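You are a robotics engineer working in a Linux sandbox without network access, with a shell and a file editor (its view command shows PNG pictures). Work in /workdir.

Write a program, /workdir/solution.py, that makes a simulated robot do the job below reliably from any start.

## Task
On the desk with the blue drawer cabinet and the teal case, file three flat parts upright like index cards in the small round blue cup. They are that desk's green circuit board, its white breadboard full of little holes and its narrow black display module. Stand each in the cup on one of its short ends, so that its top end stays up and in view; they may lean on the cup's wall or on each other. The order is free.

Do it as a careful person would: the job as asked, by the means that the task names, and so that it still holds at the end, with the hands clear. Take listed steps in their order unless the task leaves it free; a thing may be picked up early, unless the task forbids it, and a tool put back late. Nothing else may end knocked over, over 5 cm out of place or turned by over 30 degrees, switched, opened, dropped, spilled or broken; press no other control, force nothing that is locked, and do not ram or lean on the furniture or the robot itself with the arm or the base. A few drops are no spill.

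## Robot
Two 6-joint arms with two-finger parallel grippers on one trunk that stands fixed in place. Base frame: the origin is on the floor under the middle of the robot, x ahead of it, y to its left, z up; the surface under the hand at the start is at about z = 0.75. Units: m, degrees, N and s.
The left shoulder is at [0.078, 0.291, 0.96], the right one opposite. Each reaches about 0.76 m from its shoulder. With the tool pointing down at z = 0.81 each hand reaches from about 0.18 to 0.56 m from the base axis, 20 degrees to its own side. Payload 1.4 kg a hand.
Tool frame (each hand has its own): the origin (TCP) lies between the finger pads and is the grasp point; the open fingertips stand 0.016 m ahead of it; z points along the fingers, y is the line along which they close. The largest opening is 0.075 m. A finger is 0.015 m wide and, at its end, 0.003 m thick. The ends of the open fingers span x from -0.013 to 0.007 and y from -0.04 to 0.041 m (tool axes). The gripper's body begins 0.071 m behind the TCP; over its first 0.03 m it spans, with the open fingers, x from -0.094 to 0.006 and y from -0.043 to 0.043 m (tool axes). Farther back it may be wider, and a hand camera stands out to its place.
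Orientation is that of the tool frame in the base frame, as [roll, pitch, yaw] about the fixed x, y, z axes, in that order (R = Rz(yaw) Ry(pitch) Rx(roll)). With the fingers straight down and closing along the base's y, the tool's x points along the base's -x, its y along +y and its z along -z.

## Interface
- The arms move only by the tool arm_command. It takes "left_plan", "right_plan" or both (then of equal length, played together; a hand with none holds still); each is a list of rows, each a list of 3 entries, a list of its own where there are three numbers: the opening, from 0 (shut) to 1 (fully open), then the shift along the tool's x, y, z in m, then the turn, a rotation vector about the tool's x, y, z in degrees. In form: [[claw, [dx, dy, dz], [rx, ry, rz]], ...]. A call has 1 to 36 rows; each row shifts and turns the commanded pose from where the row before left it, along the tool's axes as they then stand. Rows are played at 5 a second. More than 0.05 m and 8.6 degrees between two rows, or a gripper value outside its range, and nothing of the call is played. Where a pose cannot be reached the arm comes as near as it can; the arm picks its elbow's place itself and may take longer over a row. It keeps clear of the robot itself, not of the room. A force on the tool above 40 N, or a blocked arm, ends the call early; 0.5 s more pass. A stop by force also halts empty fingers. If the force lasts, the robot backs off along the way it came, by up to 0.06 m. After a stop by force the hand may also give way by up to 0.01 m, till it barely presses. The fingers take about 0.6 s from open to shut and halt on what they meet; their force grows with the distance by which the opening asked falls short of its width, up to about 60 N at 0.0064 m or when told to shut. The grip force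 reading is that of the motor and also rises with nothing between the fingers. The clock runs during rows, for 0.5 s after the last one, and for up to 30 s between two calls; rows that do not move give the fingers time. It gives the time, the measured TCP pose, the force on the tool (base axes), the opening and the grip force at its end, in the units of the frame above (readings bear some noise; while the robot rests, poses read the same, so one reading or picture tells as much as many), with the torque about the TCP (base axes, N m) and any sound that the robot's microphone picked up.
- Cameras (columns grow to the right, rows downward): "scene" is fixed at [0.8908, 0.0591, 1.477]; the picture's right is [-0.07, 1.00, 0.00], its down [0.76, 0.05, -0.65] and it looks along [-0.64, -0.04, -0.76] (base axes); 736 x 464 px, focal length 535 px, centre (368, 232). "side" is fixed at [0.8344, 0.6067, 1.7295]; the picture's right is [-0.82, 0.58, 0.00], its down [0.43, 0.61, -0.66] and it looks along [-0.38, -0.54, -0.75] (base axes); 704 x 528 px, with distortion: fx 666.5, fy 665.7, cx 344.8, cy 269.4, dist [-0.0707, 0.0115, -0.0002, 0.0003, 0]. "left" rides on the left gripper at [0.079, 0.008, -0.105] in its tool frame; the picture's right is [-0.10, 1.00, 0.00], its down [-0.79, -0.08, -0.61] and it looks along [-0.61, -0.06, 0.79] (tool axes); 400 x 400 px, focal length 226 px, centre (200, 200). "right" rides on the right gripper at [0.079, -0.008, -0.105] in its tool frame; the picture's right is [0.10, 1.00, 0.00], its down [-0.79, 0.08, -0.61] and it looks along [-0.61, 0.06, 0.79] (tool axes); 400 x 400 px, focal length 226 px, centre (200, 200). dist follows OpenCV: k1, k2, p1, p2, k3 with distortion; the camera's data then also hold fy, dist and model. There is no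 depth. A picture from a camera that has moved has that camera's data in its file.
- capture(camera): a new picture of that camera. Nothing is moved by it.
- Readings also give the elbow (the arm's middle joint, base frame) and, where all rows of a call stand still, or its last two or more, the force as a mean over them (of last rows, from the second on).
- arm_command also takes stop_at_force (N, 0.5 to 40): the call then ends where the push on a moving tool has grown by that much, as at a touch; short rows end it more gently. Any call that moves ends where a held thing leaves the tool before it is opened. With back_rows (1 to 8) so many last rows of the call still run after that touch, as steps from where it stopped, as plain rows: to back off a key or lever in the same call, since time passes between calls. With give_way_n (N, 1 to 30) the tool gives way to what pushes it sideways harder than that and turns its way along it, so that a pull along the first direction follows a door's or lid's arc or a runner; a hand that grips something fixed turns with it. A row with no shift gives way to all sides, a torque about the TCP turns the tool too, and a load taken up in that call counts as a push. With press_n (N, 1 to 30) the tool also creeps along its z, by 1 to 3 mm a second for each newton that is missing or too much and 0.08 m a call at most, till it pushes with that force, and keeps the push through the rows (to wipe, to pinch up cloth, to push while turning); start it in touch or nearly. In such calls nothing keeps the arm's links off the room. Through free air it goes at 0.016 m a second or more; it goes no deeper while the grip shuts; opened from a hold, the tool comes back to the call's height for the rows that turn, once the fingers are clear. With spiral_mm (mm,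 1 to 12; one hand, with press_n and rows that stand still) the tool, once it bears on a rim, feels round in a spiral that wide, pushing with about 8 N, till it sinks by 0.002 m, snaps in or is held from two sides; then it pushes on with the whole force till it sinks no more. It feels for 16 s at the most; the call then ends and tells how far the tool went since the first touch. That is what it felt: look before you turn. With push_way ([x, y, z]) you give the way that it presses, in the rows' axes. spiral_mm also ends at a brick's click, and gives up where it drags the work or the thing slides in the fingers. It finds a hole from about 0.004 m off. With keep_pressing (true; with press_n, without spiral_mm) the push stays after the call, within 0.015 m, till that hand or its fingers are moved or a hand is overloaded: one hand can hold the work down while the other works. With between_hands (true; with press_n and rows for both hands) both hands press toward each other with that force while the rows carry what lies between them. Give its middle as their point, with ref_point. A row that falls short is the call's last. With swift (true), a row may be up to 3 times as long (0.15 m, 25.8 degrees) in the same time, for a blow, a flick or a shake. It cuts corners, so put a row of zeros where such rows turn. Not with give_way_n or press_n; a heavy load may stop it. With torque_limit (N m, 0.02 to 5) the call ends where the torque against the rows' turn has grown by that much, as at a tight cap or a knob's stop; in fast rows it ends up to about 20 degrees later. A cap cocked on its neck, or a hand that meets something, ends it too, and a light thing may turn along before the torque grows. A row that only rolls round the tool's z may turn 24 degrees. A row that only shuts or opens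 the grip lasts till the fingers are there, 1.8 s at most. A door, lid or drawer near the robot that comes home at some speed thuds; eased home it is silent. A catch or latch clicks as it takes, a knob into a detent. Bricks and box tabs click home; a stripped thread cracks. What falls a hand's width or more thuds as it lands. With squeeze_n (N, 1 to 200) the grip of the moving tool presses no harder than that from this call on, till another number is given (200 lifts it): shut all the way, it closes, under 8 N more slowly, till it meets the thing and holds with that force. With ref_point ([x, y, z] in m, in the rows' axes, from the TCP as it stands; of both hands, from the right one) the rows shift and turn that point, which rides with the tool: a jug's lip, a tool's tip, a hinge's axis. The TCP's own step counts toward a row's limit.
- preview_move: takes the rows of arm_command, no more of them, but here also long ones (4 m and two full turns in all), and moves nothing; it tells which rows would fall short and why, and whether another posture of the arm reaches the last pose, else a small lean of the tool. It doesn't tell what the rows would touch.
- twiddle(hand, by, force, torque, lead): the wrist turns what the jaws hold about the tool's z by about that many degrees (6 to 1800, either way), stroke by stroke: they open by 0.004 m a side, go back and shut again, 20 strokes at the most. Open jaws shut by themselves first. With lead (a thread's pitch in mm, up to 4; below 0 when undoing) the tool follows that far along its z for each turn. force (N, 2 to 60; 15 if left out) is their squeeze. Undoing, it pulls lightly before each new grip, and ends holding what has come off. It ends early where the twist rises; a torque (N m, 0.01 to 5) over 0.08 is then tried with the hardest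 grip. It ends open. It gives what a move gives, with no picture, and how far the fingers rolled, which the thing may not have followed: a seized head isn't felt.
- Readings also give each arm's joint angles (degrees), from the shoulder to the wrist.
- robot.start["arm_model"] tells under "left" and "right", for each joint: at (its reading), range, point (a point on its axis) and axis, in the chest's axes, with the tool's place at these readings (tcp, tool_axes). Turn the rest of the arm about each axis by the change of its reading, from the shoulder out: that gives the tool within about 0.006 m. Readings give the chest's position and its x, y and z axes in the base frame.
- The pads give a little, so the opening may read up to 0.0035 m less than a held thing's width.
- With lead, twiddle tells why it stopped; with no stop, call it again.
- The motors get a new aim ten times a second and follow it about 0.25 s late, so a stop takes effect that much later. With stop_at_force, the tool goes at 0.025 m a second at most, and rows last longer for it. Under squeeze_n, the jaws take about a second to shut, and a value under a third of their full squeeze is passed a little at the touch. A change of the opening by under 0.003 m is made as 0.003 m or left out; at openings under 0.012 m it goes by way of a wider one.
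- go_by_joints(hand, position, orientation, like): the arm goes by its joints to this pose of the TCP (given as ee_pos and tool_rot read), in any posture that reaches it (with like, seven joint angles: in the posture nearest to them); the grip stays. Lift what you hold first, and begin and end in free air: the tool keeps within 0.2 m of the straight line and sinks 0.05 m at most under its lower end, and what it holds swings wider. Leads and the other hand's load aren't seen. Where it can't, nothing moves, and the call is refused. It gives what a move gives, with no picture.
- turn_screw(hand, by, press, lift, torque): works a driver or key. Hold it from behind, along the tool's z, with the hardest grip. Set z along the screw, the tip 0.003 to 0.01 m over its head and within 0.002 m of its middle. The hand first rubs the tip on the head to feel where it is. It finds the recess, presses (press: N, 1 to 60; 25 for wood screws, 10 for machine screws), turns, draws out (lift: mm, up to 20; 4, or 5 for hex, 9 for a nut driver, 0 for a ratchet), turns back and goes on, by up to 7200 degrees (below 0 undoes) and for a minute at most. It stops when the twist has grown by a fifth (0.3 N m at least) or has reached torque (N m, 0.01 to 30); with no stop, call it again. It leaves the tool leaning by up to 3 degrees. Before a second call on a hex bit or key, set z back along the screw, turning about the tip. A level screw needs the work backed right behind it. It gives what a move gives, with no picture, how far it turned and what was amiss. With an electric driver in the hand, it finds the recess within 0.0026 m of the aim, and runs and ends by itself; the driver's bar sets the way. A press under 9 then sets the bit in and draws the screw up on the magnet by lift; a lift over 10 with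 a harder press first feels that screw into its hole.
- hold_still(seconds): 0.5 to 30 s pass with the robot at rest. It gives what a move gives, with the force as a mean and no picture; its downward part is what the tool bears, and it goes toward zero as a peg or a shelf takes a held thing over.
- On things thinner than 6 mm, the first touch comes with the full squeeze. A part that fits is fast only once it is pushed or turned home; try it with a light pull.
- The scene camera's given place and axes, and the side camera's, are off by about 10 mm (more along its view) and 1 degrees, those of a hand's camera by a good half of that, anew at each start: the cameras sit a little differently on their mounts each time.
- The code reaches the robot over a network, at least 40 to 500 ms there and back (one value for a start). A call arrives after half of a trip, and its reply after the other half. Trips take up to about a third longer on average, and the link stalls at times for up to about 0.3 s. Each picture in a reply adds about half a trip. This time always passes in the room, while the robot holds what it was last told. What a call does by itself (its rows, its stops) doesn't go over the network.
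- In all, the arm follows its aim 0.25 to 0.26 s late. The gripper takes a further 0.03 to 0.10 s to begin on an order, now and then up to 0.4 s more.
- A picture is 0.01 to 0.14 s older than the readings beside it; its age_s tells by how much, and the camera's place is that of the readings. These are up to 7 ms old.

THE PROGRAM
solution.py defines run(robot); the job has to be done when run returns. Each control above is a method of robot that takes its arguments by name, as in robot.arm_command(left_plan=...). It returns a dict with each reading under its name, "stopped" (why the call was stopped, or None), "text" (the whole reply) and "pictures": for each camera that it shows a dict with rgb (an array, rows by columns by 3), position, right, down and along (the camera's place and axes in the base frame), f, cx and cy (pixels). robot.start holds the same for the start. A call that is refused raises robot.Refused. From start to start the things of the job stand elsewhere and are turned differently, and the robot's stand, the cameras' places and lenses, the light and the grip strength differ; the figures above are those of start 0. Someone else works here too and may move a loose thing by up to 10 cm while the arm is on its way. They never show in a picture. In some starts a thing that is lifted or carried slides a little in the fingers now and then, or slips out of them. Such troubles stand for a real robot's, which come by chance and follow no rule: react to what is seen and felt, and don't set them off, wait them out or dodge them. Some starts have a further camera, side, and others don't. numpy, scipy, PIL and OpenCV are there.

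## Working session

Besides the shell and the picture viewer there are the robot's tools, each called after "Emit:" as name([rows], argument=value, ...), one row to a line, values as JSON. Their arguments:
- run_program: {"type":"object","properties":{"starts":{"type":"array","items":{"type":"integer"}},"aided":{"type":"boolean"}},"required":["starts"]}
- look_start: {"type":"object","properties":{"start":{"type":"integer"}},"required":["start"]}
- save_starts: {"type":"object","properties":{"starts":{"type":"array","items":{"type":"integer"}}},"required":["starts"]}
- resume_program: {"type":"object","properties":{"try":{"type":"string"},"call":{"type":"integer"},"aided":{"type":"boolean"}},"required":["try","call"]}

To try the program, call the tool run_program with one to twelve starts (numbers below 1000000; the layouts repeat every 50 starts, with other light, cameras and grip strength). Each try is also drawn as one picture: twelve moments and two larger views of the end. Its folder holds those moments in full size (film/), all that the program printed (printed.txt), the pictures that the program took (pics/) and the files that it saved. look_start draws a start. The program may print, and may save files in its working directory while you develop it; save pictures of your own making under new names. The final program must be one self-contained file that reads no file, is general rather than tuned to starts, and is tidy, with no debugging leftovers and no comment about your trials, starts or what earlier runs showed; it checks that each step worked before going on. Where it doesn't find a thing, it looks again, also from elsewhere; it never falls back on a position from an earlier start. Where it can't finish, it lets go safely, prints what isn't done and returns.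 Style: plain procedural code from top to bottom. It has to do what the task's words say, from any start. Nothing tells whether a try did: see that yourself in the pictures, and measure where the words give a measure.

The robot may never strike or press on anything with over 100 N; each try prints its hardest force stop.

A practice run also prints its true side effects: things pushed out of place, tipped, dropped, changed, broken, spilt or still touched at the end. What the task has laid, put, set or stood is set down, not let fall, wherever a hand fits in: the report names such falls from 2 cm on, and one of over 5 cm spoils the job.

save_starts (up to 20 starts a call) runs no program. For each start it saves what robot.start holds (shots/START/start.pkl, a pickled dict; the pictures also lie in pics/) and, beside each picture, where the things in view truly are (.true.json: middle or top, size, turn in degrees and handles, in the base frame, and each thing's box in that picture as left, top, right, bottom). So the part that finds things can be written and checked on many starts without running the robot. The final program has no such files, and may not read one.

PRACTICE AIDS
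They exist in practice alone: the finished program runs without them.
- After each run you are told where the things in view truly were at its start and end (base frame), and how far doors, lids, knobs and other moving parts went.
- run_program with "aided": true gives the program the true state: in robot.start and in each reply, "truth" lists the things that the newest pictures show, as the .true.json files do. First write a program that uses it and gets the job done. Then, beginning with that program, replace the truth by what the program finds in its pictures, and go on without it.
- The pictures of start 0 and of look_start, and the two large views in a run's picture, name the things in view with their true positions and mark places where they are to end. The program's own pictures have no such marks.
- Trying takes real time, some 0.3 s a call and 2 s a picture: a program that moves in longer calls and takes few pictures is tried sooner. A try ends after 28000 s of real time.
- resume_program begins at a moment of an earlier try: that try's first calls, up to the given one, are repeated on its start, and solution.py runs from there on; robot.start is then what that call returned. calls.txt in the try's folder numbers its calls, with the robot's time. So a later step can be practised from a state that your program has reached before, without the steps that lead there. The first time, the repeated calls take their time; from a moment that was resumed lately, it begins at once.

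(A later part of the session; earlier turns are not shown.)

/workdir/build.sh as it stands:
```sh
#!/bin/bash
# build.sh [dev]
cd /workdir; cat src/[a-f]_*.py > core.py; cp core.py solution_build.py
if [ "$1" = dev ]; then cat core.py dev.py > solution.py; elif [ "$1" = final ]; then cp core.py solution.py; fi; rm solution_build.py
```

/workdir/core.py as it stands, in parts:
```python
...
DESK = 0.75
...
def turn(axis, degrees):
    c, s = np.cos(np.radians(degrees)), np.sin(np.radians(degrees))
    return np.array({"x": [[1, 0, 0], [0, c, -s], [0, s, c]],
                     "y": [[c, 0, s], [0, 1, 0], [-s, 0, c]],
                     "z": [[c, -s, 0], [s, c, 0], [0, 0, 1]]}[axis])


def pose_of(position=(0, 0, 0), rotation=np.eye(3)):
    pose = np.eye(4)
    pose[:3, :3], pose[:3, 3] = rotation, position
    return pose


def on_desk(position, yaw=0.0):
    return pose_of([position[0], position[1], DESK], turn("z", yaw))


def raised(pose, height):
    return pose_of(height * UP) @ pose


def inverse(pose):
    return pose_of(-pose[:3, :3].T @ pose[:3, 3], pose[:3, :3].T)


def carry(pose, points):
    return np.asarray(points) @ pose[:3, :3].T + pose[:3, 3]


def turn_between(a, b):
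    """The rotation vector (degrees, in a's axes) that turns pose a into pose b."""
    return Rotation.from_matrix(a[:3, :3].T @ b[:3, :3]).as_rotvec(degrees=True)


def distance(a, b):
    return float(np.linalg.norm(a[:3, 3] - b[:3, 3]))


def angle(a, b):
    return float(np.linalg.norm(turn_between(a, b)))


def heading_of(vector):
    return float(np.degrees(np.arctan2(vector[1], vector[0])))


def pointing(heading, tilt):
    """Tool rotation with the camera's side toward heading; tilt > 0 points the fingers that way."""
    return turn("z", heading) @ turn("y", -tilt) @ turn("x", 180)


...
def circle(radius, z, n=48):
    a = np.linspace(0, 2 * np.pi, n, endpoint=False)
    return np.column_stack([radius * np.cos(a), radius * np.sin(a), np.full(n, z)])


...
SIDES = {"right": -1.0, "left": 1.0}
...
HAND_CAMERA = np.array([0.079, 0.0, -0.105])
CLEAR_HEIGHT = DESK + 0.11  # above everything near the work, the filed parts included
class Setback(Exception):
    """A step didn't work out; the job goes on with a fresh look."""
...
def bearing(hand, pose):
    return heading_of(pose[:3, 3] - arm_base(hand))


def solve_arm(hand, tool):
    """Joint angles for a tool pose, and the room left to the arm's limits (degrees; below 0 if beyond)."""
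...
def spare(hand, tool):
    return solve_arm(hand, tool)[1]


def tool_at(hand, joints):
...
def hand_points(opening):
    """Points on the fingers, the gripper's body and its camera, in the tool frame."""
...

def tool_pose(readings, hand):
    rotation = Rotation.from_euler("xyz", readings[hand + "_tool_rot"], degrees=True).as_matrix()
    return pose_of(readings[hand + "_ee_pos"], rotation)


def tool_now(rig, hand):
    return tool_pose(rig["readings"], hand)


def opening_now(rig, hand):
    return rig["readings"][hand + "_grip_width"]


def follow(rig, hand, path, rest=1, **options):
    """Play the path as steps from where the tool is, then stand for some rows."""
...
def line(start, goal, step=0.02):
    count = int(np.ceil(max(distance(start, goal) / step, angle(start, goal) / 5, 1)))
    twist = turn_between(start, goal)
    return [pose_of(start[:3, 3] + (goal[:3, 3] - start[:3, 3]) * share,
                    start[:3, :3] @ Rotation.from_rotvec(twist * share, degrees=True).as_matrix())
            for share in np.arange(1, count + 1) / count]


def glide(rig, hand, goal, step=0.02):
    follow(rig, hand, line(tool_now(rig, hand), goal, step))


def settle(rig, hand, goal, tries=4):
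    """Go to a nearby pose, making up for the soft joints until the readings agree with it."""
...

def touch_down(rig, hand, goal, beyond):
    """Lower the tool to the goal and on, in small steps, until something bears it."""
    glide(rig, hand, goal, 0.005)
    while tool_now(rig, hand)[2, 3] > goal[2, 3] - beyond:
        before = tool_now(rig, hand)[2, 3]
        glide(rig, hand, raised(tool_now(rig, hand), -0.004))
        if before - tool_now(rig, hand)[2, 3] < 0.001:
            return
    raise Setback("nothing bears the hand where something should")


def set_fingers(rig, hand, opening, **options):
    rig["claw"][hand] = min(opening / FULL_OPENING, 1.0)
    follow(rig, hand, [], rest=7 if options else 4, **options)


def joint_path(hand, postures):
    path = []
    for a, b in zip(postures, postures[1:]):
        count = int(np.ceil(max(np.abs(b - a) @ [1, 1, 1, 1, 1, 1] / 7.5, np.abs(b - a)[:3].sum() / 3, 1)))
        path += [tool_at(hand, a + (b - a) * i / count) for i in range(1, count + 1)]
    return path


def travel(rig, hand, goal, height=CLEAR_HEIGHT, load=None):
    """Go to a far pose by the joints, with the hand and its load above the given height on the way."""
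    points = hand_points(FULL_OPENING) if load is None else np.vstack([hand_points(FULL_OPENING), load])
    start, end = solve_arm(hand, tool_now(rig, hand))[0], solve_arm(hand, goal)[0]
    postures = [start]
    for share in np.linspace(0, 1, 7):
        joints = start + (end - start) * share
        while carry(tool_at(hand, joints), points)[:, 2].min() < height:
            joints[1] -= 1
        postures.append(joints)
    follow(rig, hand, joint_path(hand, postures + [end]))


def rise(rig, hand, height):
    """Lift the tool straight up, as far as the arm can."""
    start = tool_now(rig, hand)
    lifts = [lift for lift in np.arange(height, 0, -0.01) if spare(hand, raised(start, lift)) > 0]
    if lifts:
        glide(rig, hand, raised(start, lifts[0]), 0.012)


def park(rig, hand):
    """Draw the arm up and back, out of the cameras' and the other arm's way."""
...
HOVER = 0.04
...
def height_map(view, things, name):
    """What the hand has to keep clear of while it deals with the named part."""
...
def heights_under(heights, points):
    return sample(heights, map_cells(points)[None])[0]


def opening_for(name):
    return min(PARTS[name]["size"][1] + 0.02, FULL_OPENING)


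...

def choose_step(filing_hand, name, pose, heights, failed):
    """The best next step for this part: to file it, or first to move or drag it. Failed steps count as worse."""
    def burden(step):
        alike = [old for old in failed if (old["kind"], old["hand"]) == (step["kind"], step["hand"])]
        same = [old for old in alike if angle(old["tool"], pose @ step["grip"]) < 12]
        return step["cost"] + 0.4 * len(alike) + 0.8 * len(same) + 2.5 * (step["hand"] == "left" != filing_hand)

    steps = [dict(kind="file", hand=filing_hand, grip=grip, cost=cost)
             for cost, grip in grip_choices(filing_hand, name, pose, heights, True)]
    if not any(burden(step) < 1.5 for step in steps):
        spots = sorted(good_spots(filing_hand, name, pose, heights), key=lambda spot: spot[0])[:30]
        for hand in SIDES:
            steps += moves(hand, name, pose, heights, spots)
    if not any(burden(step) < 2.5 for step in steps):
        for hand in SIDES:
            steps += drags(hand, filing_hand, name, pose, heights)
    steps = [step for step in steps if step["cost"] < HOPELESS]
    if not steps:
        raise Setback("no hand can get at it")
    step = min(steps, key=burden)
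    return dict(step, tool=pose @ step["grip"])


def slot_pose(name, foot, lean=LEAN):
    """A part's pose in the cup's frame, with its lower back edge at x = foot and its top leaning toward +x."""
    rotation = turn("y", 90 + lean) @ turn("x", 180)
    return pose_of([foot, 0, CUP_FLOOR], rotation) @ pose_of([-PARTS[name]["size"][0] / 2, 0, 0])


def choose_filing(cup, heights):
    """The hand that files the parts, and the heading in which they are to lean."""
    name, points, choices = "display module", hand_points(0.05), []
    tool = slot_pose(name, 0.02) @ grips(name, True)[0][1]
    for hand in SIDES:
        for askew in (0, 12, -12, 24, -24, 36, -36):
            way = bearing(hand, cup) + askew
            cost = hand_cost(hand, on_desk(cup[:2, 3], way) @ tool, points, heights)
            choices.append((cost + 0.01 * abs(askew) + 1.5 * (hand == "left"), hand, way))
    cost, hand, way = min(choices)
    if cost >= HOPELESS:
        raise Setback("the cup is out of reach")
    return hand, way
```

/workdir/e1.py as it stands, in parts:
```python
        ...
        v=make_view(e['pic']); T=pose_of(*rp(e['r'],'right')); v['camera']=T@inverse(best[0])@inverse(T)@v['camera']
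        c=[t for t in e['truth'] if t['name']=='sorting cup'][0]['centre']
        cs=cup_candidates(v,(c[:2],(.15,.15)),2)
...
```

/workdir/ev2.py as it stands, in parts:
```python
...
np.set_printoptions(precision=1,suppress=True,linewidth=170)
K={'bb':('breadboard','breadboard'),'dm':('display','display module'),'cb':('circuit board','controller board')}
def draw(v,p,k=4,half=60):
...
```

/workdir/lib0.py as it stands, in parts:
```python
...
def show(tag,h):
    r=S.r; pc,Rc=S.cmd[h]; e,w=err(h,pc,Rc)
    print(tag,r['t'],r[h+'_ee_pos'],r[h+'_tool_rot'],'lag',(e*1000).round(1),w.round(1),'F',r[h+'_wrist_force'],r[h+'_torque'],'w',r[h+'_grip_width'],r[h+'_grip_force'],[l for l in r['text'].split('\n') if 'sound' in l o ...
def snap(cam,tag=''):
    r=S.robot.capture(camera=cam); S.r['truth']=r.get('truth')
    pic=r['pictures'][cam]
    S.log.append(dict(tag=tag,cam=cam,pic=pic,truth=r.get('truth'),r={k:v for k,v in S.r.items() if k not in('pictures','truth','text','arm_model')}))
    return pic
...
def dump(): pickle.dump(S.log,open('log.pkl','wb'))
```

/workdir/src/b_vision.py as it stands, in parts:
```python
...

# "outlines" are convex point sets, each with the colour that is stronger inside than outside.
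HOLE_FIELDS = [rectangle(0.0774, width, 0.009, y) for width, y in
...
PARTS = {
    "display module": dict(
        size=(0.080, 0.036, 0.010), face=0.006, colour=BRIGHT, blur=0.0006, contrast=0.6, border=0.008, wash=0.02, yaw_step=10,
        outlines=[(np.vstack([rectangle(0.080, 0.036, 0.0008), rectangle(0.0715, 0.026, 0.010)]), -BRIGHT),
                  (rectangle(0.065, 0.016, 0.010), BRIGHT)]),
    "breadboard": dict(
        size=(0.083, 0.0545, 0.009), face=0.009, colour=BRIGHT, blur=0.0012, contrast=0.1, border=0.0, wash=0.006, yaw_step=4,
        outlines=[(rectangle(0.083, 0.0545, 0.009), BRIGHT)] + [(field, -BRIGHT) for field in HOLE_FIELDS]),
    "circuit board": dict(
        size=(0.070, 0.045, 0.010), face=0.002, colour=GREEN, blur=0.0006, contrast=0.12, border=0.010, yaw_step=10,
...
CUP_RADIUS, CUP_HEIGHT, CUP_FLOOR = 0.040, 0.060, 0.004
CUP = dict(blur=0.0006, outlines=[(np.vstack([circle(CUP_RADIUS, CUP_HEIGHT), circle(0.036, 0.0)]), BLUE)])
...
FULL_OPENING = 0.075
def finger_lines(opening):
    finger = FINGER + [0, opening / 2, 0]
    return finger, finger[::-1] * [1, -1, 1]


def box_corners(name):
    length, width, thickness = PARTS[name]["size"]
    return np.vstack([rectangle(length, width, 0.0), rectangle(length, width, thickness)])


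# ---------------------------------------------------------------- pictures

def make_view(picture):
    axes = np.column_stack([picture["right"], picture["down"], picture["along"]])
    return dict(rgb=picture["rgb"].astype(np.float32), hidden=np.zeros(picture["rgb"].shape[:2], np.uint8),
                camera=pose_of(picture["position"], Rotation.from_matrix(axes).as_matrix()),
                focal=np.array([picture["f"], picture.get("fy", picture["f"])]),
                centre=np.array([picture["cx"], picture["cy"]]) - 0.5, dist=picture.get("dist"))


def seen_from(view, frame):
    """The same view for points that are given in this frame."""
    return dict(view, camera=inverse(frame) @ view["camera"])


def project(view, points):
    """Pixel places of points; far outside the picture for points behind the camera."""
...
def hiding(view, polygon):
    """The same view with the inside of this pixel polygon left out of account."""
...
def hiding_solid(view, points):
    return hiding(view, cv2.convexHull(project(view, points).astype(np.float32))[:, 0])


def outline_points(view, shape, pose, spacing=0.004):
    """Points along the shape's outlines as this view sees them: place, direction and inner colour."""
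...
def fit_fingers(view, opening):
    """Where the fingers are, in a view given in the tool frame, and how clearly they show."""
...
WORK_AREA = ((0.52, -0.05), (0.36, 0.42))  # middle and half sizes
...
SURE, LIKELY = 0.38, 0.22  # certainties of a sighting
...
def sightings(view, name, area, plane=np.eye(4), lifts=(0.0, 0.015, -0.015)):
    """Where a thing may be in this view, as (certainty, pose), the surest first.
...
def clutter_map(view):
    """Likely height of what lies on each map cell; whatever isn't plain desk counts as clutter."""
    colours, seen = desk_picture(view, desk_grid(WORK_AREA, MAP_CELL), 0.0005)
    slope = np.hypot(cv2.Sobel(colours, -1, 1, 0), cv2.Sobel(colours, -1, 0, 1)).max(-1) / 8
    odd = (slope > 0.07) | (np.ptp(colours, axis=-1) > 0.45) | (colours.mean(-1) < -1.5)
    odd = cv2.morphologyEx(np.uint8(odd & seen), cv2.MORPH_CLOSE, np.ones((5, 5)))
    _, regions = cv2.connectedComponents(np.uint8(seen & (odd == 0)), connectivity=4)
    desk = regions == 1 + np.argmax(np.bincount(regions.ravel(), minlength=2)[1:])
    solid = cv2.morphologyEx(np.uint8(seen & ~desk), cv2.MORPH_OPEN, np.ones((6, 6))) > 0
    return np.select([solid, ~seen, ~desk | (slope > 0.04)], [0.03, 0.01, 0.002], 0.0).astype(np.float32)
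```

```bash
cd /workdir && python - <<'E'
s=open('src/b_vision.py').read()
s=s.replace('''    solid = cv2.morphologyEx(np.uint8(seen & ~desk), cv2.MORPH_OPEN, np.ones((6, 6))) > 0
    return np.select([solid, ~seen, ~desk | (slope > 0.04)], [0.03, 0.01, 0.002], 0.0).astype(np.float32)
''','''    within = np.zeros_like(odd)
    if desk.any():
        cv2.fillPoly(within, [cv2.convexHull(cv2.findNonZero(np.uint8(desk)))], 1)
    solid = cv2.morphologyEx(np.uint8(seen & ~desk) & within, cv2.MORPH_OPEN, np.ones((6, 6)))
    kinds = [solid > 0, ~seen | (within == 0), ~desk | (slope > 0.04)]
    return np.select(kinds, [0.03, 0.008, 0.0015], 0.0).astype(np.float32)
''')
open('src/b_vision.py','w').write(s)
s=open('src/c_arm.py').read()
i=s.index('def travel'); j=s.index('def rise')
s=s[:i]+'''def travel(rig, hand, goal, load=None, heights=None):
    """Go to a far pose by the joints, with the hand and its load kept above what lies on the way."""
    points = hand_points(FULL_OPENING) if load is None else np.vstack([hand_points(FULL_OPENING), load])
    if heights is not None:
        heights = cv2.dilate(heights, np.ones((31, 31)))

    def too_low(joints):
        placed = carry(tool_at(hand, joints), points)
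        return (placed[:, 2] < (CLEAR_HEIGHT if heights is None else DESK + 0.03 + heights_under(heights, placed))).any()

    start, end = solve_arm(hand, tool_now(rig, hand))[0], solve_arm(hand, goal)[0]
    postures = [start]
    for share in np.linspace(0, 1, 2 + int(np.abs(end - start).max() / 8)):
        joints = start + (end - start) * share
        while too_low(joints):
            joints[1] -= 0.5
        postures.append(joints)
    follow(rig, hand, joint_path(hand, postures + [end]))


'''+s[j:]
i=s.index('def joint_path'); j=s.index('def travel')
s=s[:i]+'''def joint_path(hand, postures):
    """Tool poses through these postures, close enough together to be rows."""
    spans = [max(np.abs(b - a).sum() / 7.5, np.abs(b - a)[:3].sum() / 3.3) for a, b in zip(postures, postures[1:])]
    marks = np.concatenate([[0], np.cumsum(spans) + 1e-6 * np.arange(1, len(postures))])
    return [tool_at(hand, [np.interp(mark, marks, joint) for joint in np.transpose(postures)])
            for mark in np.linspace(0, marks[-1], 2 + int(marks[-1]))[1:]]


'''+s[j:]
open('src/c_arm.py','w').write(s)
E
cat > src/e_job.py <<'E'
# ---------------------------------------------------------------- looking

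def make_rig(robot):
    """Everything that the steps share: the robot, its last readings and what is known of its cameras."""
    start = robot.start
    rig = dict(robot=robot, readings=dict(start), claw=dict.fromkeys(SIDES, 1.0), held=None, doubts=[],
               fixed_cameras=[camera for camera in ("scene", "side") if camera in start["pictures"]],
               drift={}, mount={}, fingers={})
    for hand in SIDES:
        view = seen_from(make_view(start["pictures"][hand]), tool_pose(start, hand))
        rig["mount"][hand] = view["camera"]
        fingers, clarity = fit_fingers(view, opening_now(rig, hand))
        rig["fingers"][hand] = (fingers, clarity) if clarity > 0.3 else (np.eye(4), 0.3)
    return rig


def capture(rig, camera):
    return make_view(rig["robot"].capture(camera=camera)["pictures"][camera])


def hand_view(rig, hand):
    """A hand camera's picture, with the camera placed by where it sees the fingers, and those masked."""
    view = capture(rig, hand)
    tool, opening = view["camera"] @ inverse(rig["mount"][hand]), opening_now(rig, hand)
    if rig["held"] is None and opening > 0.05 and rig["fingers"][hand][1] < 0.7:
        fit = fit_fingers(seen_from(view, tool), opening)
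        rig["fingers"][hand] = max(rig["fingers"][hand], fit, key=lambda fit: fit[1])
    view["camera"] = tool @ inverse(rig["fingers"][hand][0]) @ rig["mount"][hand]
    one, other = [project(view, carry(tool, line)) for line in finger_lines(opening)]
    body = [[-50, other[0, 1]], [-50, 450], [450, 450], [450, one[-1, 1]]]
    return dict(hiding(view, np.vstack([other[::-1], body, one[::-1]])), tool=tool)


def aimed_at(point, rotation, standoff):
    """The tool pose with this rotation whose camera has the point in the clear part of its picture."""
    return pose_of(point - rotation @ (HAND_CAMERA + turn("y", -15) @ [0, 0, standoff]), rotation)


def lookout(hand, pose, heading, standoff):
    """A tool pose that looks down at a place on the desk, leaning outward as far as the reach demands."""
    outward = turn("z", bearing(hand, pose))
    poses = [aimed_at(pose[:3, 3], outward @ turn("y", -lean) @ outward.T @ pointing(heading, 8), standoff)
             for lean in range(0, 56, 5)]
    return max(poses, key=lambda tool: min(spare(hand, tool), 2))


def search_views(rig):
    """Views of the desk, as (source, view): the fixed cameras first, then the hand cameras from several places."""
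    for camera in rig["fixed_cameras"]:
        yield camera, capture(rig, camera)
    for hand, places in (("right", [(0.45, 0.0), (0.62, -0.05), (0.35, -0.12), (0.33, 0.08), (0.58, 0.1)]),
                         ("left", [(0.42, -0.03), (0.6, -0.08)])):
        rig["claw"][hand] = 1.0
        for place in map(on_desk, places):
            travel(rig, hand, lookout(hand, place, bearing(hand, place) + 180, 0.38))
            yield hand, hand_view(rig, hand)
        park(rig, hand)


def laid_flat(view, pose):
    """The pose moved along the camera's ray to the nominal desk, where the map is."""
    eye = view["camera"][:3, 3]
    return on_desk(eye + (pose[:3, 3] - eye) * (DESK - eye[2]) / (pose[2, 3] - eye[2]), heading_of(pose[:3, 0]))


def survey(rig, name, others):
    """Find a thing and map its surroundings. Gives the camera used, the thing's pose and the height map."""
    for hand in SIDES:
        park(rig, hand)
    best = (LIKELY, None, None, None)
    for source, view in search_views(rig):
        view["camera"] = pose_of(rig["drift"].get(source, np.zeros(3))) @ view["camera"]
        for certainty, pose in sightings(view, name, WORK_AREA):
            pose = laid_flat(view, pose)
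            certainty *= 0.7 ** sum(thing == name and distance(pose, old) < 0.04 for thing, old in rig["doubts"])
            best = max(best, (certainty, source, view, pose), key=lambda sighting: sighting[0])
        if best[0] > SURE:
            break
    for hand in SIDES:
        park(rig, hand)
    _, source, view, pose = best
    if view is None:
        raise Setback("it is nowhere to be seen")
    things = {name: pose}
    for other in others:
        found = sightings(view, other, WORK_AREA, lifts=(0.0,))
        if found and found[0][0] > SURE:
            things[other] = laid_flat(view, found[0][1])
    return source, pose, height_map(view, things, name)


def find_part(view, name, expected, half):
    """The part's pose near the expected one, turned the same way round; None if it isn't there."""
    found = sightings(view, name, ((0, 0), (half, half)), expected @ inverse(on_desk((0, 0))))
    if not found or found[0][0] < LIKELY:
        return None
    pose = found[0][1]
    return pose if pose[:3, 0] @ expected[:3, 0] > 0 else pose @ pose_of(rotation=turn("z", 180))


def check_hold(rig, view):
    """Measure anew how the part sits between the fingers."""
    held = rig["held"]
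    name, length = held["name"], PARTS[held["name"]]["size"][0]
    if abs(opening_now(rig, held["hand"]) - PARTS[name]["size"][1]) > 0.005:
        raise Setback("it isn't between the fingers")
    fits = []
    for pitch, slide in [(0, 0), (-12, 0), (12, 0), (0, 0.008), (-12, 0.008), (-25, 0), (25, 0), (-40, 0), (0, 0.016)]:
        guess = view["tool"] @ pose_of(rotation=turn("y", pitch)) @ held["pose"] @ pose_of([slide, 0, 0])
        fits.append(fit_pose(view, PARTS[name], guess, (0.005, 0.002, 0.1 * length, 3, 8, 4)))
        if fits[-1][1] > 0.75:
            break
    pose, support = max(fits, key=lambda fit: fit[1])
    if support < 0.45:
        raise Setback("it doesn't sit in the fingers as it should")
    held["pose"] = inverse(view["tool"]) @ pose


def load_points(rig):
    return None if rig["held"] is None else carry(rig["held"]["pose"], box_corners(rig["held"]["name"]))


def cup_view(rig, view, cup):
    """The view with the held part and the filed ones masked."""
    if rig["held"] is not None:
        view = hiding_solid(view, carry(view["tool"], load_points(rig)))
    return view


def find_cup(rig, cup, heights=None):
    """Look at the cup from the filing side, past whatever the hand holds, and update its pose."""
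    hand, way = cup["hand"], cup["way"]
    for aside, back in ((28, 0.22), (-28, 0.22), (28, 0.3), (-28, 0.3)):
        eye = on_desk(cup["pose"][:2, 3], way) @ [-back, 0, 0.6 * back, 1]
        rotation = pointing(way + 180 + aside, -48)
        tool = pose_of(eye[:3] - rotation @ HAND_CAMERA, rotation)
        if spare(hand, tool) > 1:
            travel(rig, hand, tool, load_points(rig), heights)
            view = hand_view(rig, hand)
            found = sightings(cup_view(rig, view, cup), "cup", (cup["pose"][:2, 3], (0.15, 0.15)))
            if found and found[0][0] > LIKELY + 0.05:
                cup["pose"] = found[0][1] @ pose_of(rotation=turn("z", way - heading_of(found[0][1][:3, 0])))
                return view
    raise Setback("the cup isn't where it was")


# ---------------------------------------------------------------- handling a part

def reach_part(rig, name, step, source, mapped):
    """Bring the fingers down at the part, guided by the hand camera. Gives the part's pose."""
    hand, grip = step["hand"], step["grip"]
    rig["claw"][hand] = 1.0
    for standoff in (0.28, 0.38):
        travel(rig, hand, lookout(hand, mapped, heading_of(step["tool"][:3, 0]), standoff))
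        part = find_part(hand_view(rig, hand), name, mapped, 0.6 * standoff)
        if part is not None:
            break
    else:
        rig["doubts"].append((name, mapped))
        raise Setback("it isn't where it seemed to be")
    shift = (part[:3, 3] - mapped[:3, 3]) * [1, 1, 0]
    turned = abs(heading_of((inverse(mapped) @ part)[:3, 0])) > 15
    if np.linalg.norm(shift) < 0.07 and not turned:
        rig["drift"][source] = rig["drift"].get(source, 0) + shift
    if np.linalg.norm(shift) > 0.02 or turned:
        raise Setback("it lies elsewhere than on the map")
    part = pose_of(part[:3, 3], turn("z", heading_of(part[:3, 0])))
    rig["claw"][hand] = 0.0 if step["kind"] == "drag" else opening_for(name) / FULL_OPENING
    travel(rig, hand, raised(part @ grip, HOVER))
    for height in (HOVER, 0.018, 0.018, 0.018):
        settle(rig, hand, part @ raised(grip, height))
        view = hand_view(rig, hand)
        seen = find_part(view, name, part, 0.09)
        if seen is None or distance(seen, part) > 0.03:
            raise Setback("it was lost from view")
        part, goal = seen, seen @ raised(grip, height)
        if height < HOVER and distance(view["tool"], goal) < 0.003 and angle(view["tool"], goal) < 1.5:
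            break
    touch_down(rig, hand, part @ grip, 0.02)
    return part


def pick_up(rig, name, step, part):
    hand = step["hand"]
    view = hand_view(rig, hand)
    part, support = fit_pose(view, PARTS[name], part, (0.005, 0.005, 0.005, 2, 2, 3))
    miss = (inverse(part) @ view["tool"] @ inverse(step["grip"]))[:3, 3]
    if support < 0.4 or abs(miss[0]) > 0.006 or abs(miss[1]) > 0.009 or miss[2] > 0.006:
        raise Setback("the fingers didn't come down beside it")
    set_fingers(rig, hand, 0.0, squeeze_n=40)
    if abs(opening_now(rig, hand) - PARTS[name]["size"][1]) > 0.005:
        raise Setback("the fingers didn't close on it")
    rig["held"] = dict(name=name, hand=hand, pose=inverse(step["grip"]) @ pose_of([-miss[0], 0, 0]), home=part)
    rise(rig, hand, 0.035)
    check_hold(rig, hand_view(rig, hand))


def let_go(rig, hand, name):
    glide(rig, hand, raised(tool_now(rig, hand), 0.003))
    set_fingers(rig, hand, PARTS[name]["size"][1] + 0.012)
    rig["held"] = None


def lay_down(rig, target, heights):
    """Carry the held part to a pose on the desk and set it down there."""
    held = rig["held"]
    hand = held["hand"]
    travel(rig, hand, raised(target @ inverse(held["pose"]), 0.03), load_points(rig), heights)
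    check_hold(rig, hand_view(rig, hand))
    goal = target @ inverse(held["pose"])
    settle(rig, hand, raised(goal, 0.022), tries=2)
    touch_down(rig, hand, raised(goal, 0.004), 0.035)
    let_go(rig, hand, held["name"])
    rise(rig, hand, HOVER)


def drag(rig, hand, shift):
    pressing = raised(tool_now(rig, hand), -0.008)
    follow(rig, hand, [pressing] + line(pressing, pose_of(shift) @ pressing, 0.008))
    rise(rig, hand, HOVER + 0.01)


def file_part(rig, cup, heights):
    """Stand the held part in the cup, in front of those that are there."""
    held = rig["held"]
    name, hand = held["name"], held["hand"]
    check_hold(rig, find_cup(rig, cup, heights))
    slot = slot_pose(name, cup["free to"])
    for back, up in ((0.03, 0.085), (0, 0.068), (0, 0.036), (0, 0.014)):
        for _ in range(3):
            goal = cup["pose"] @ pose_of([-back, 0, up]) @ slot @ inverse(held["pose"])
            settle(rig, hand, goal)
            view = hand_view(rig, hand)
            if up > CUP_HEIGHT:
                check_hold(rig, view)
            seen, support = fit_pose(cup_view(rig, view, cup), CUP, cup["pose"], (0.005, 0.005, 0.004, 1, 1, 0.01))
            if support < 0.3:
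                raise Setback("the cup was lost from view")
            cup["pose"] = seen
            goal = cup["pose"] @ pose_of([-back, 0, up]) @ slot @ inverse(held["pose"])
            if distance(view["tool"], goal) < (0.01 if back else 0.003):
                break
    goal = cup["pose"] @ slot @ inverse(held["pose"])
    touch_down(rig, hand, goal, 0.015)
    if tool_now(rig, hand)[2, 3] > goal[2, 3] + 0.008:
        raise Setback("it doesn't go down to the cup's floor")
    let_go(rig, hand, name)
    glide(rig, hand, raised(tool_now(rig, hand) @ pose_of([0, 0, -0.05]), 0.01), 0.008)
    cup["free to"] -= PARTS[name]["size"][2] + 0.0025
    find_cup(rig, cup)


def recover(rig, heights):
    """After a setback: lay down what is still held, and draw the hands up."""
    for hand in SIDES:
        if rig["held"] is not None and rig["held"]["hand"] == hand and opening_now(rig, hand) > 0.02:
            rise(rig, hand, 0.08)
            lay_down(rig, rig["held"]["home"], heights)
        elif tool_now(rig, hand)[2, 3] < CLEAR_HEIGHT:
            set_fingers(rig, hand, opening_now(rig, hand) + 0.012)
            rise(rig, hand, HOVER)
    rig["held"] = None


def run(robot):
    rig = make_rig(robot)
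    _, pose, heights = survey(rig, "cup", [])
    hand, way = choose_filing(pose, heights)
    cup = {"pose": pose, "hand": hand, "way": way, "free to": 0.019}
    waiting = list(PARTS)
    for name in PARTS:
        failed = []
        for _ in range(8):
            try:
                source, mapped, heights = survey(rig, name, ["cup"] + [other for other in waiting if other != name])
                step = choose_step(hand, name, mapped, heights, failed)
                part = reach_part(rig, name, step, source, mapped)
                failed.append(step)
                if step["kind"] == "drag":
                    drag(rig, step["hand"], step["target"][:3, 3] - mapped[:3, 3])
                    continue
                pick_up(rig, name, step, part)
                if step["kind"] == "move":
                    lay_down(rig, pose_of(part[:3, 3] - mapped[:3, 3]) @ step["target"], heights)
                    failed.pop()
                    continue
                file_part(rig, cup, heights)
                waiting.remove(name)
                break
            except Setback as setback:
                print(f"{name}: {setback}")
                recover(rig, heights)
    for hand in SIDES:
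        park(rig, hand)
    print("not filed:", waiting)
E
cat > dev.py <<'E'


# ================================================================ development hooks
import pickle as _pickle, time as _time, traceback as _tb, sys as _sys
np.set_printoptions(precision=1, suppress=True, linewidth=190)
_D = dict(n=0, rig=None, truth=None, log=[], fits=[], pic=None, tag='')
_NAMES = {'breadboard': 'breadboard', 'circuit board': 'controller board', 'display module': 'display module', 'cup': 'sorting cup'}
def _t(): return '[%5.1f]' % _D['rig']['readings']['t'] if _D['rig'] else '[]'
def _truth(name):
    c = [t for t in _D['truth'] or [] if t['name'] == _NAMES[name] and not (name == 'circuit board' and abs(t['centre'][1] - _D.get('red', 9)) < 0.004)]
    return c[0] if c else None
def _p(T): return '%s%s' % (T[:3, 3] * 1000, turn_between(np.eye(4), T))
def _flush():
    v = _D['pic']
    if v is None: return
    im = np.ascontiguousarray((255 * (v['rgb'][:, :, ::-1] / 255) ** 0.75).astype(np.uint8))
    k = 1.5 if im.shape[0] == 400 else 1.0
    im = cv2.resize(im, None, fx=k, fy=k, interpolation=cv2.INTER_CUBIC)
    best = {}
    for key, px, sup in _D['fits']:
        if sup >= best.get(key, (0, -1))[1]: best[key] = (px, sup)
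    for j, (key, (px, sup)) in enumerate(best.items()):
        for q in px:
            if np.abs(q).max() < 2000: cv2.circle(im, tuple(int(round(x)) for x in (q + 0.5) * k - 0.5), 1, (0, 255, 255) if key != 'fingers' else (255, 0, 255), -1)
        cv2.putText(im, '%s %.2f' % (key, sup), (4, im.shape[0] - 8 - 20 * j), 0, 0.6, (0, 255, 255), 1)
    cv2.putText(im, _D['tag'], (4, im.shape[0] - 90), 0, 0.7, (0, 255, 0), 2)
    cv2.imwrite('d%03d.jpg' % _D['n'], im, [1, 85]); _D['fits'] = []; _D['pic'] = None
def capture(rig, camera):
    _flush(); _D['rig'] = rig; _D['n'] += 1
    r = rig['robot'].capture(camera=camera); pic = r['pictures'][camera]
    if r.get('truth'): _D['truth'] = r['truth']
    f = _sys._getframe(1); f = f.f_back if f.f_code.co_name == 'hand_view' else f
    _D['tag'] = '%d %s %s' % (_D['n'], camera, f.f_code.co_name)
    v = make_view(pic); _D['pic'] = v
    _D['log'].append(dict(n=_D['n'], tag=_D['tag'], cam=camera, pic=dict(pic, rgb=cv2.imencode('.png', pic['rgb'])[1]), truth=r.get('truth'), held=rig['held'] and dict(rig['held']), mount=rig['mount'], fingers=dict(rig['fingers']),
                          r={k: x for k, x in rig['readings'].items() if k not in ('pictures', 'truth', 'text', 'arm_model')}))
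    return v
_fit = fit_pose
def fit_pose(view, shape, guess, *a, **k):
    pose, sup = _fit(view, shape, guess, *a, **k)
    key = 'cup' if shape is CUP else ([n for n, s in PARTS.items() if s['outlines'] is shape.get('outlines')] or ['fingers' if 'outlines' not in shape else 'other'])[0]
    if _D['pic'] is not None: _D['fits'].append((key, project(view, carry(pose, outline_points(view, shape, pose)[0])), sup))
    who = _sys._getframe(1).f_code.co_name
    if who in ('file_part', 'pick_up', 'insert'): print(_t(), '   #%d fit %s %.2f change %s' % (_D['n'], key, sup, _p(inverse(guess) @ pose)))
    return pose, sup
def _wrap(name, after=None, before=None):
    f = globals()[name]
    def g(*a, **k):
        s = before(*a, **k) if before else None
        r = f(*a, **k)
        if after: after(r, s, *a, **k)
        return r
    globals()[name] = g
def _true(name):
    t = _truth(name)
    return '' if t is None else 'TRUE %s yaw %s tilt %s' % (t['centre'], t.get('yaw'), t.get('tilt'))
_wrap('survey', lambda r, s, rig, name, *a, **k: print(_t(), 'survey #%d' % _D['n'], name, r[0], (r[1][:2, 3] * 1000).round(), round(heading_of(r[1][:3, 0])), _true(name)))
_wrap('choose_filing', lambda r, s, cup, *a: print('filing', r, round(r[1] - bearing(r[0], cup))))
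_wrap('choose_step', lambda r, s, h, name, pose, *a: print('STEP', r['kind'], r['hand'], '%.1f' % r['cost'], 'q', solve_arm(r['hand'], r['tool'])[0].round(), 'lean %.0f' % np.degrees(np.arccos(-r['tool'][2, 2])), 'to', (r['target'][:2, 3] * 1000).round() if 'target' in r else ''))
_wrap('find_part', lambda r, s, view, name, exp, *a, **k: print(_t(), '   #%d find' % _D['n'], None if r is None else _p(inverse(exp) @ r), 'sup %.2f' % max([f[2] for f in _D['fits'] if f[0] != 'fingers'] or [0])))
_wrap('check_hold', lambda r, s, rig, view: print(_t(), '   #%d hold change' % _D['n'], _p(inverse(s) @ rig['held']['pose']), 'sup %.2f' % max(f[2] for f in _D['fits'] if f[0] == rig['held']['name']), 'w', opening_now(rig, rig['held']['hand'])), lambda rig, view: rig['held']['pose'])
_wrap('find_cup', lambda r, s, rig, cup, *a, **k: print(_t(), '   #%d cup' % _D['n'], cup['pose'][:3, 3] * 1000, 'axis', np.degrees(cup['pose'][:2, 2]), 'sup %.2f' % max(f[2] for f in _D['fits'] if f[0] == 'cup'), _true('cup')))
_wrap('touch_down', lambda r, s, rig, hand, goal, *a, **k: print(_t(), '   touch off', (tool_now(rig, hand)[:3, 3] - goal[:3, 3]) * 1000, turn_between(goal, tool_now(rig, hand)), 'F', rig['readings'][hand + '_wrist_force']))
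_wrap('set_fingers', lambda r, s, rig, hand, *a, **k: print(_t(), '   fingers', opening_now(rig, hand), 'moved', (tool_now(rig, hand)[:3, 3] - s[:3, 3]) * 1000), lambda rig, hand, *a, **k: tool_now(rig, hand))
def _after_follow(r, s, rig, hand, *a, **k):
    for l in rig['readings'].get('text', '').split('\n'):
        if any(w in l for w in ('sound', 'heard', 'short', 'reach', 'thud')): print(_t(), '   TEXT', l[:160])
_wrap('follow', _after_follow)
_wrap('file_part', lambda r, s, *a, **k: print(_t(), 'FILED', *[n + ' ' + _true(n) for n in PARTS if _truth(n) and _truth(n).get('tilt', 0) > 30]))
_run = run
def run(robot):
    red = [t for t in robot.start.get('truth') or [] if t['name'] == 'controller board']
    if len(red) > 1: _D['red'] = min(t['centre'][1] for t in red)
    t0 = _time.process_time()
    try: _run(robot)
    except Exception: print(_tb.format_exc())
    finally:
        _flush(); _pickle.dump(_D['log'], open('log.pkl', 'wb')); print('cpu %.0f' % (_time.process_time() - t0), 'pics', _D['n'], 'fingers', {h: round(f[1], 2) for h, f in _D['rig']['fingers'].items()})
E
./build.sh dev; python -c "import solution"
```

```text
(no output)
```

Emit:
run_program(starts=[18,0], aided=true)

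```text
start 18: the program ran to its end; ended at 1413 s after 678 calls; force stops 0; side effects: none; picture: runs/006_start18/film.png
truly, at the start (base frame, m): breadboard middle [0.316, -0.231, 0.754], turned -67.0 degrees; spare cup top [0.331, 0.182, 0.754], turned 40.0 degrees; controller board middle [0.288, -0.036, 0.755], turned 37.0 degrees; display module middle [0.397, -0.01, 0.755], turned -34.0 degrees; sorting cup middle [0.331, 0.182, 0.78], turned 40.0 degrees; robot wheel middle [0.511, -0.081, 0.762], turned -156.0 degrees; controller board middle [0.46, -0.334, 0.755], turned 170.0 degrees; stepper motor middle [0.501, 0.195, 0.779], turned -169.0 degrees; drone motor middle [0.542, 0.09, 0.767], turned -172.0 degrees; robot wheel middle [0.605, -0.081, 0.762], turned 173.0 degrees; quadcopter propeller middle [0.525, 0.375, 1.052], turned to 0.0 degrees (shut 0.0, open 360.0); screwdriver middle [0.406, -0.417, 0.761], turned 164.0 degrees; drone motor middle [0.597, 0.091, 0.767], turned 176.0 degrees; servo middle [0.398, -0.492, 0.764], turned 176.0 degrees
truly, at the end (base frame, m): breadboard middle [0.309, -0.264, 0.754], turned -70.0 degrees; spare cup top [0.331, 0.182, 0.754], turned 40.0 degrees; controller board middle [0.352, -0.149, 0.755], turned 84.0 degrees; display module middle [0.382, -0.022, 0.755], turned -53.0 degrees; quadcopter propeller middle [0.525, 0.375, 1.052], turned to 0.0 degrees (shut 0.0, open 360.0); sorting cup middle [0.331, 0.182, 0.78], turned 40.0 degrees
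truly, parts that move: quadcopter propeller turns from 0 (shut) to 360 (open) degrees: 0 at the start, 0 to 0 on the way, 0 at the end
 0.2] sup 0.81
[1258.2]    #138 find [ 0.2 -0.6  0.2][-0.1 -0.1 -0. ] sup 0.79
[1262.0]    touch off [0.3 1.6 2.3] [0.1 0.  0. ] F [1.2, -0.3, 4.8]
[1262.0]    #139 fit circuit board 0.71 change [0.  0.5 0.1][ 0.2 -0.1  0.1]
[1265.4]    fingers 0.0451 moved [-1.  -0.5  0. ]
[1267.0]    #140 hold change [-0.5 -0.5 -1.2][ 0.   0.6 -0.3] sup 0.72 w 0.0451
[1269.3]    #141 hold change [ 0.4  0.4 -0.8][ 0.5 -0.3  0.4] sup 0.72 w 0.0451
[1276.9]    touch off [-1.1 -1.2 -2.8] [-0.   0.   0.1] F [-0.5, -0.6, 4.2]
[1280.0]    fingers 0.057 moved [-0.3 -0.4 -1.4]
[1290.2] survey #142 circuit board scene [ 358. -148.] 84 TRUE [0.35, -0.152, 0.755] yaw 84.0 tilt 0
STEP move right 1.5 q [ 34.  36. 109.  34.   0.  50.] lean 0 to [ 360. -145.]
[1300.3]    #143 find [-0.3 -0.2 -5.5][1.5 0.8 3.3] sup 0.83
[1306.8]    #144 find [-0.   2.3  6.9][-1.2  1.3 -0.6] sup 0.79
[1310.1]    #145 find [1.8 1.3 1. ][-0.1  0.1  0.3] sup 0.79
[1315.6]    #146 find [-0.2 -0.2  0.2][-0.1 -0.1 -0. ] sup 0.79
[1320.6]    touch off [2.5 2.4 2.3] [ 0.5 -0.5 -0.2] F [-0.8, 0.6, 4.7]
[1320.6]    #147 fit circuit board 0.78 change [-0.8 -0.2 -0.3][ 0.2  0.  -0.2]
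[1323.9]    fingers 0.0451 moved [-2.1 -0.7 -0.5]
[1325.5]    #148 hold change [-0.4 -0.6 -1.1][-0.1  1.1 -0.7] sup 0.75 w 0.0451
[1327.8]    #149 hold change [ 0.7  0.7 -1.1][ 0.6 -0.3  0.9] sup 0.70 w 0.0451
[1335.4]    touch off [ 0.3 -0.  -3.5] [0.2 0.  0.1] F [0.0, 0.5, 4.9]
[1338.6]    fingers 0.057 moved [ 0.  -0.7 -0.8]
[1348.7] survey #150 circuit board scene [ 359. -146.] 84 TRUE [0.352, -0.15, 0.755] yaw 84.0 tilt 0
STEP move right 1.5 q [ 34.  37. 108.  35.   0.  50.] lean 0 to [ 360. -145.]
[1359.4]    #151 find [ 0.8 -0.1 -5.5][0.6 0.4 3.4] sup 0.83
[1369.7]    #152 find [-0.5  2.7  7.2][-1.   1.3 -0.5] sup 0.79
[1375.6]    #153 find [0.9 1.  0.7][-0.3  0.   0.1] sup 0.79
[1380.0]    #154 find [ 0.2 -0.1  0.3][-0.2  0.2 -0. ] sup 0.79
[1385.0]    touch off [2.6 2.3 2.4] [ 0.8 -0.9  0.1] F [0.1, 0.7, 4.3]
[1385.0]    #155 fit circuit board 0.78 change [-0.3 -0.  -0.2][ 0.2 -0.1 -0. ]
[1388.5]    fingers 0.0451 moved [-2.1 -0.6 -0.1]
[1390.2]    #156 hold change [ 0.  -0.5 -1.2][ 0.3  1.4 -0.6] sup 0.70 w 0.0451
[1392.5]    #157 hold change [ 0.4  0.4 -0.8][ 0.3 -0.1  0.5] sup 0.72 w 0.0451
[1400.1]    touch off [ 0.3 -0.2 -2.8] [ 0.  -0.1  0. ] F [-1.6, 0.2, 4.0]
[1403.2]    fingers 0.057 moved [ 0.5  0.3 -0.1]
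not filed: ['display module', 'breadboard', 'circuit board']
cpu 120 pics 157 fingers {'right': 0.7, 'left': 0.67}

start 0: the program ran to its end; ended at 805 s after 426 calls; force stops 0; side effects: none; picture: runs/006_start0/film.png
truly, at the start (base frame, m): breadboard middle [0.348, -0.161, 0.754], turned -42.0 degrees; spare cup top [0.55, 0.162, 0.754], turned -6.0 degrees; controller board middle [0.475, 0.031, 0.755], turned 172.0 degrees; display module middle [0.576, 0.048, 0.755], turned -173.0 degrees; controller board middle [0.46, -0.334, 0.755], turned 170.0 degrees; quadcopter propeller middle [0.525, 0.375, 1.052], turned to 0.0 degrees (shut 0.0, open 360.0); screwdriver middle [0.406, -0.417, 0.761], turned 164.0 degrees; robot wheel middle [0.645, -0.081, 0.762], turned -156.0 degrees; sorting cup middle [0.55, 0.162, 0.78], turned -6.0 degrees; servo middle [0.398, -0.492, 0.764], turned 176.0 degrees; wire reel middle [0.469, -0.515, 0.768], turned 166.0 degrees; stepper motor middle [0.636, 0.195, 0.779], turned -169.0 degrees; robot wheel middle [0.739, -0.081, 0.762], turned 173.0 degrees; drone motor middle [0.676, 0.09, 0.767], turned -172.0 degrees
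truly, at the end (base frame, m): breadboard middle [0.35, -0.162, 0.754], turned -44.0 degrees; spare cup top [0.547, 0.157, 0.754], turned -11.0 degrees; controller board middle [0.555, 0.165, 0.789], turned -139.0 degrees; display module middle [0.565, 0.171, 0.794], turned -140.0 degrees; quadcopter propeller middle [0.525, 0.375, 1.052], turned to 0.0 degrees (shut 0.0, open 360.0)
truly, parts that move: quadcopter propeller turns from 0 (shut) to 360 (open) degrees: 0 at the start, 0 to 0 on the way, 0 at the end; quadcopter propeller turns from 0 (shut) to 360 (open) degrees: 0 at the start, 0 to 0 on the way, 0 at the end; quadcopter propeller turns from 0 (shut) to 360 (open) degrees: 0 at the start, 0 to 0 on the way, 0 at the end
.3] sup 0.64
[686.0]    #84 find [-1.   0.3  1. ][-0.6  1.5 -0.2] sup 0.55
[688.4]    #85 find [ 0.6 -0.3 -0.8][-0.2 -0.7  0. ] sup 0.60
[692.2]    touch off [1.7 4.2 5.6] [1.1 0.9 0.6] F [-0.7, 0.1, 4.5]
[692.2]    #86 fit circuit board 0.52 change [-1.2  1.4  0.2][-0.4 -0.1  0.4]
[695.0]    fingers 0.0451 moved [-0.4 -2.6 -0.4]
[696.4]    #87 hold change [-0.7  0.6 -2.8][ 1.1 -3.2 -0.3] sup 0.53 w 0.0451
[702.8]    #88 cup [553.9 170.4 761. ] axis [-2.  -0.7] sup 0.87 TRUE [0.55, 0.162, 0.78] yaw -6.0 tilt 0
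[702.8]    #88 hold change [ 0.4 -0.  -4.9][-0.3  5.5 -0.3] sup 0.64 w 0.0451
circuit board: it is out of reach
[711.4]    #89 hold change [ 0.2 -0.9 -5.3][ 1.4 -9.2  0.5] sup 0.49 w 0.0451
[718.6]    touch off [ 1.9  2.5 -6.6] [0.3 0.5 0.4] F [-0.2, -0.8, 4.0]
[721.1]    fingers 0.0572 moved [0.2 1.9 0.7]
[734.9] survey #90 circuit board scene [360.   5.] 167 TRUE [0.362, -0.004, 0.755] yaw 165.0 tilt 0
STEP file right 0.0 q [ 34.  68.  51.  70.  10. -47.] lean 14 to 
[746.8]    #91 find [-3.7  1.9 -5.7][0.5 0.2 0.1] sup 0.83
[754.1]    #92 find [1.3 4.1 7.4][-1.2 -1.9  0. ] sup 0.84
[758.5]    #93 find [ 0.6  0.3 -0.5][-0.1  0.   0.1] sup 0.84
[761.4]    touch off [3.2 0.7 5.3] [-0.5 -0.1 -0.4] F [2.8, 0.7, 3.8]
[761.4]    #94 fit circuit board 0.84 change [ 0.3 -0.5  0. ][-0.3  0.3  0.1]
[764.3]    fingers 0.0451 moved [-1.4 -1.6 -0.3]
[765.7]    #95 hold change [-0.1 -0.7 -4.3][ 0.1  1.7 -1.4] sup 0.84 w 0.0451
[772.1]    #96 cup [552.4 173.3 760.7] axis [-2.3 -0.9] sup 0.82 TRUE [0.55, 0.162, 0.78] yaw -6.0 tilt 0
[772.1]    #96 hold change [-0.1 -0.2 -1.4][ 0.2 -0.9  0.2] sup 0.71 w 0.0451
[775.9]    #97 hold change [0.2 0.2 0.2][ 0.8 -0.4 -0.3] sup 0.67 w 0.0451
[775.9]    #97 fit cup 0.80 change [-3.  -6.1 -0.5][-0.2  0.1  0. ]
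[778.5]    #98 hold change [ 0.2 -0.5  1.1][2.  0.9 1.2] sup 0.67 w 0.0451
[778.5]    #98 fit cup 0.58 change [-0.7  0.8 -0.3][ 0.1  0.2 -0. ]
[783.2]    #99 fit cup 0.94 change [-0.3  1.1 -0.3][ 0.3  0.  -0. ]
[785.5]    #100 fit cup 0.92 change [-0.4  0.7  0.6][ 0.9 -0.8 -0. ]
[788.0]    touch off [ 0.2  1.8 -0.1] [-0.1 -0.4  0.2] F [-3.2, -2.0, 1.7]
[790.6]    fingers 0.0572 moved [ 0.2 -0.5 -0.4]
[796.0]    #101 cup [548.7 167.5 761.8] axis [-2.2 -0.8] sup 0.86 TRUE [0.547, 0.157, 0.78] yaw -11.0 tilt 0
[796.0] FILED display module TRUE [0.565, 0.171, 0.794] yaw -140.0 tilt 79 circuit board TRUE [0.555, 0.165, 0.789] yaw -139.0 tilt 79
not filed: ['breadboard']
cpu 72 pics 101 fingers {'right': 0.75, 'left': 0.47}
```

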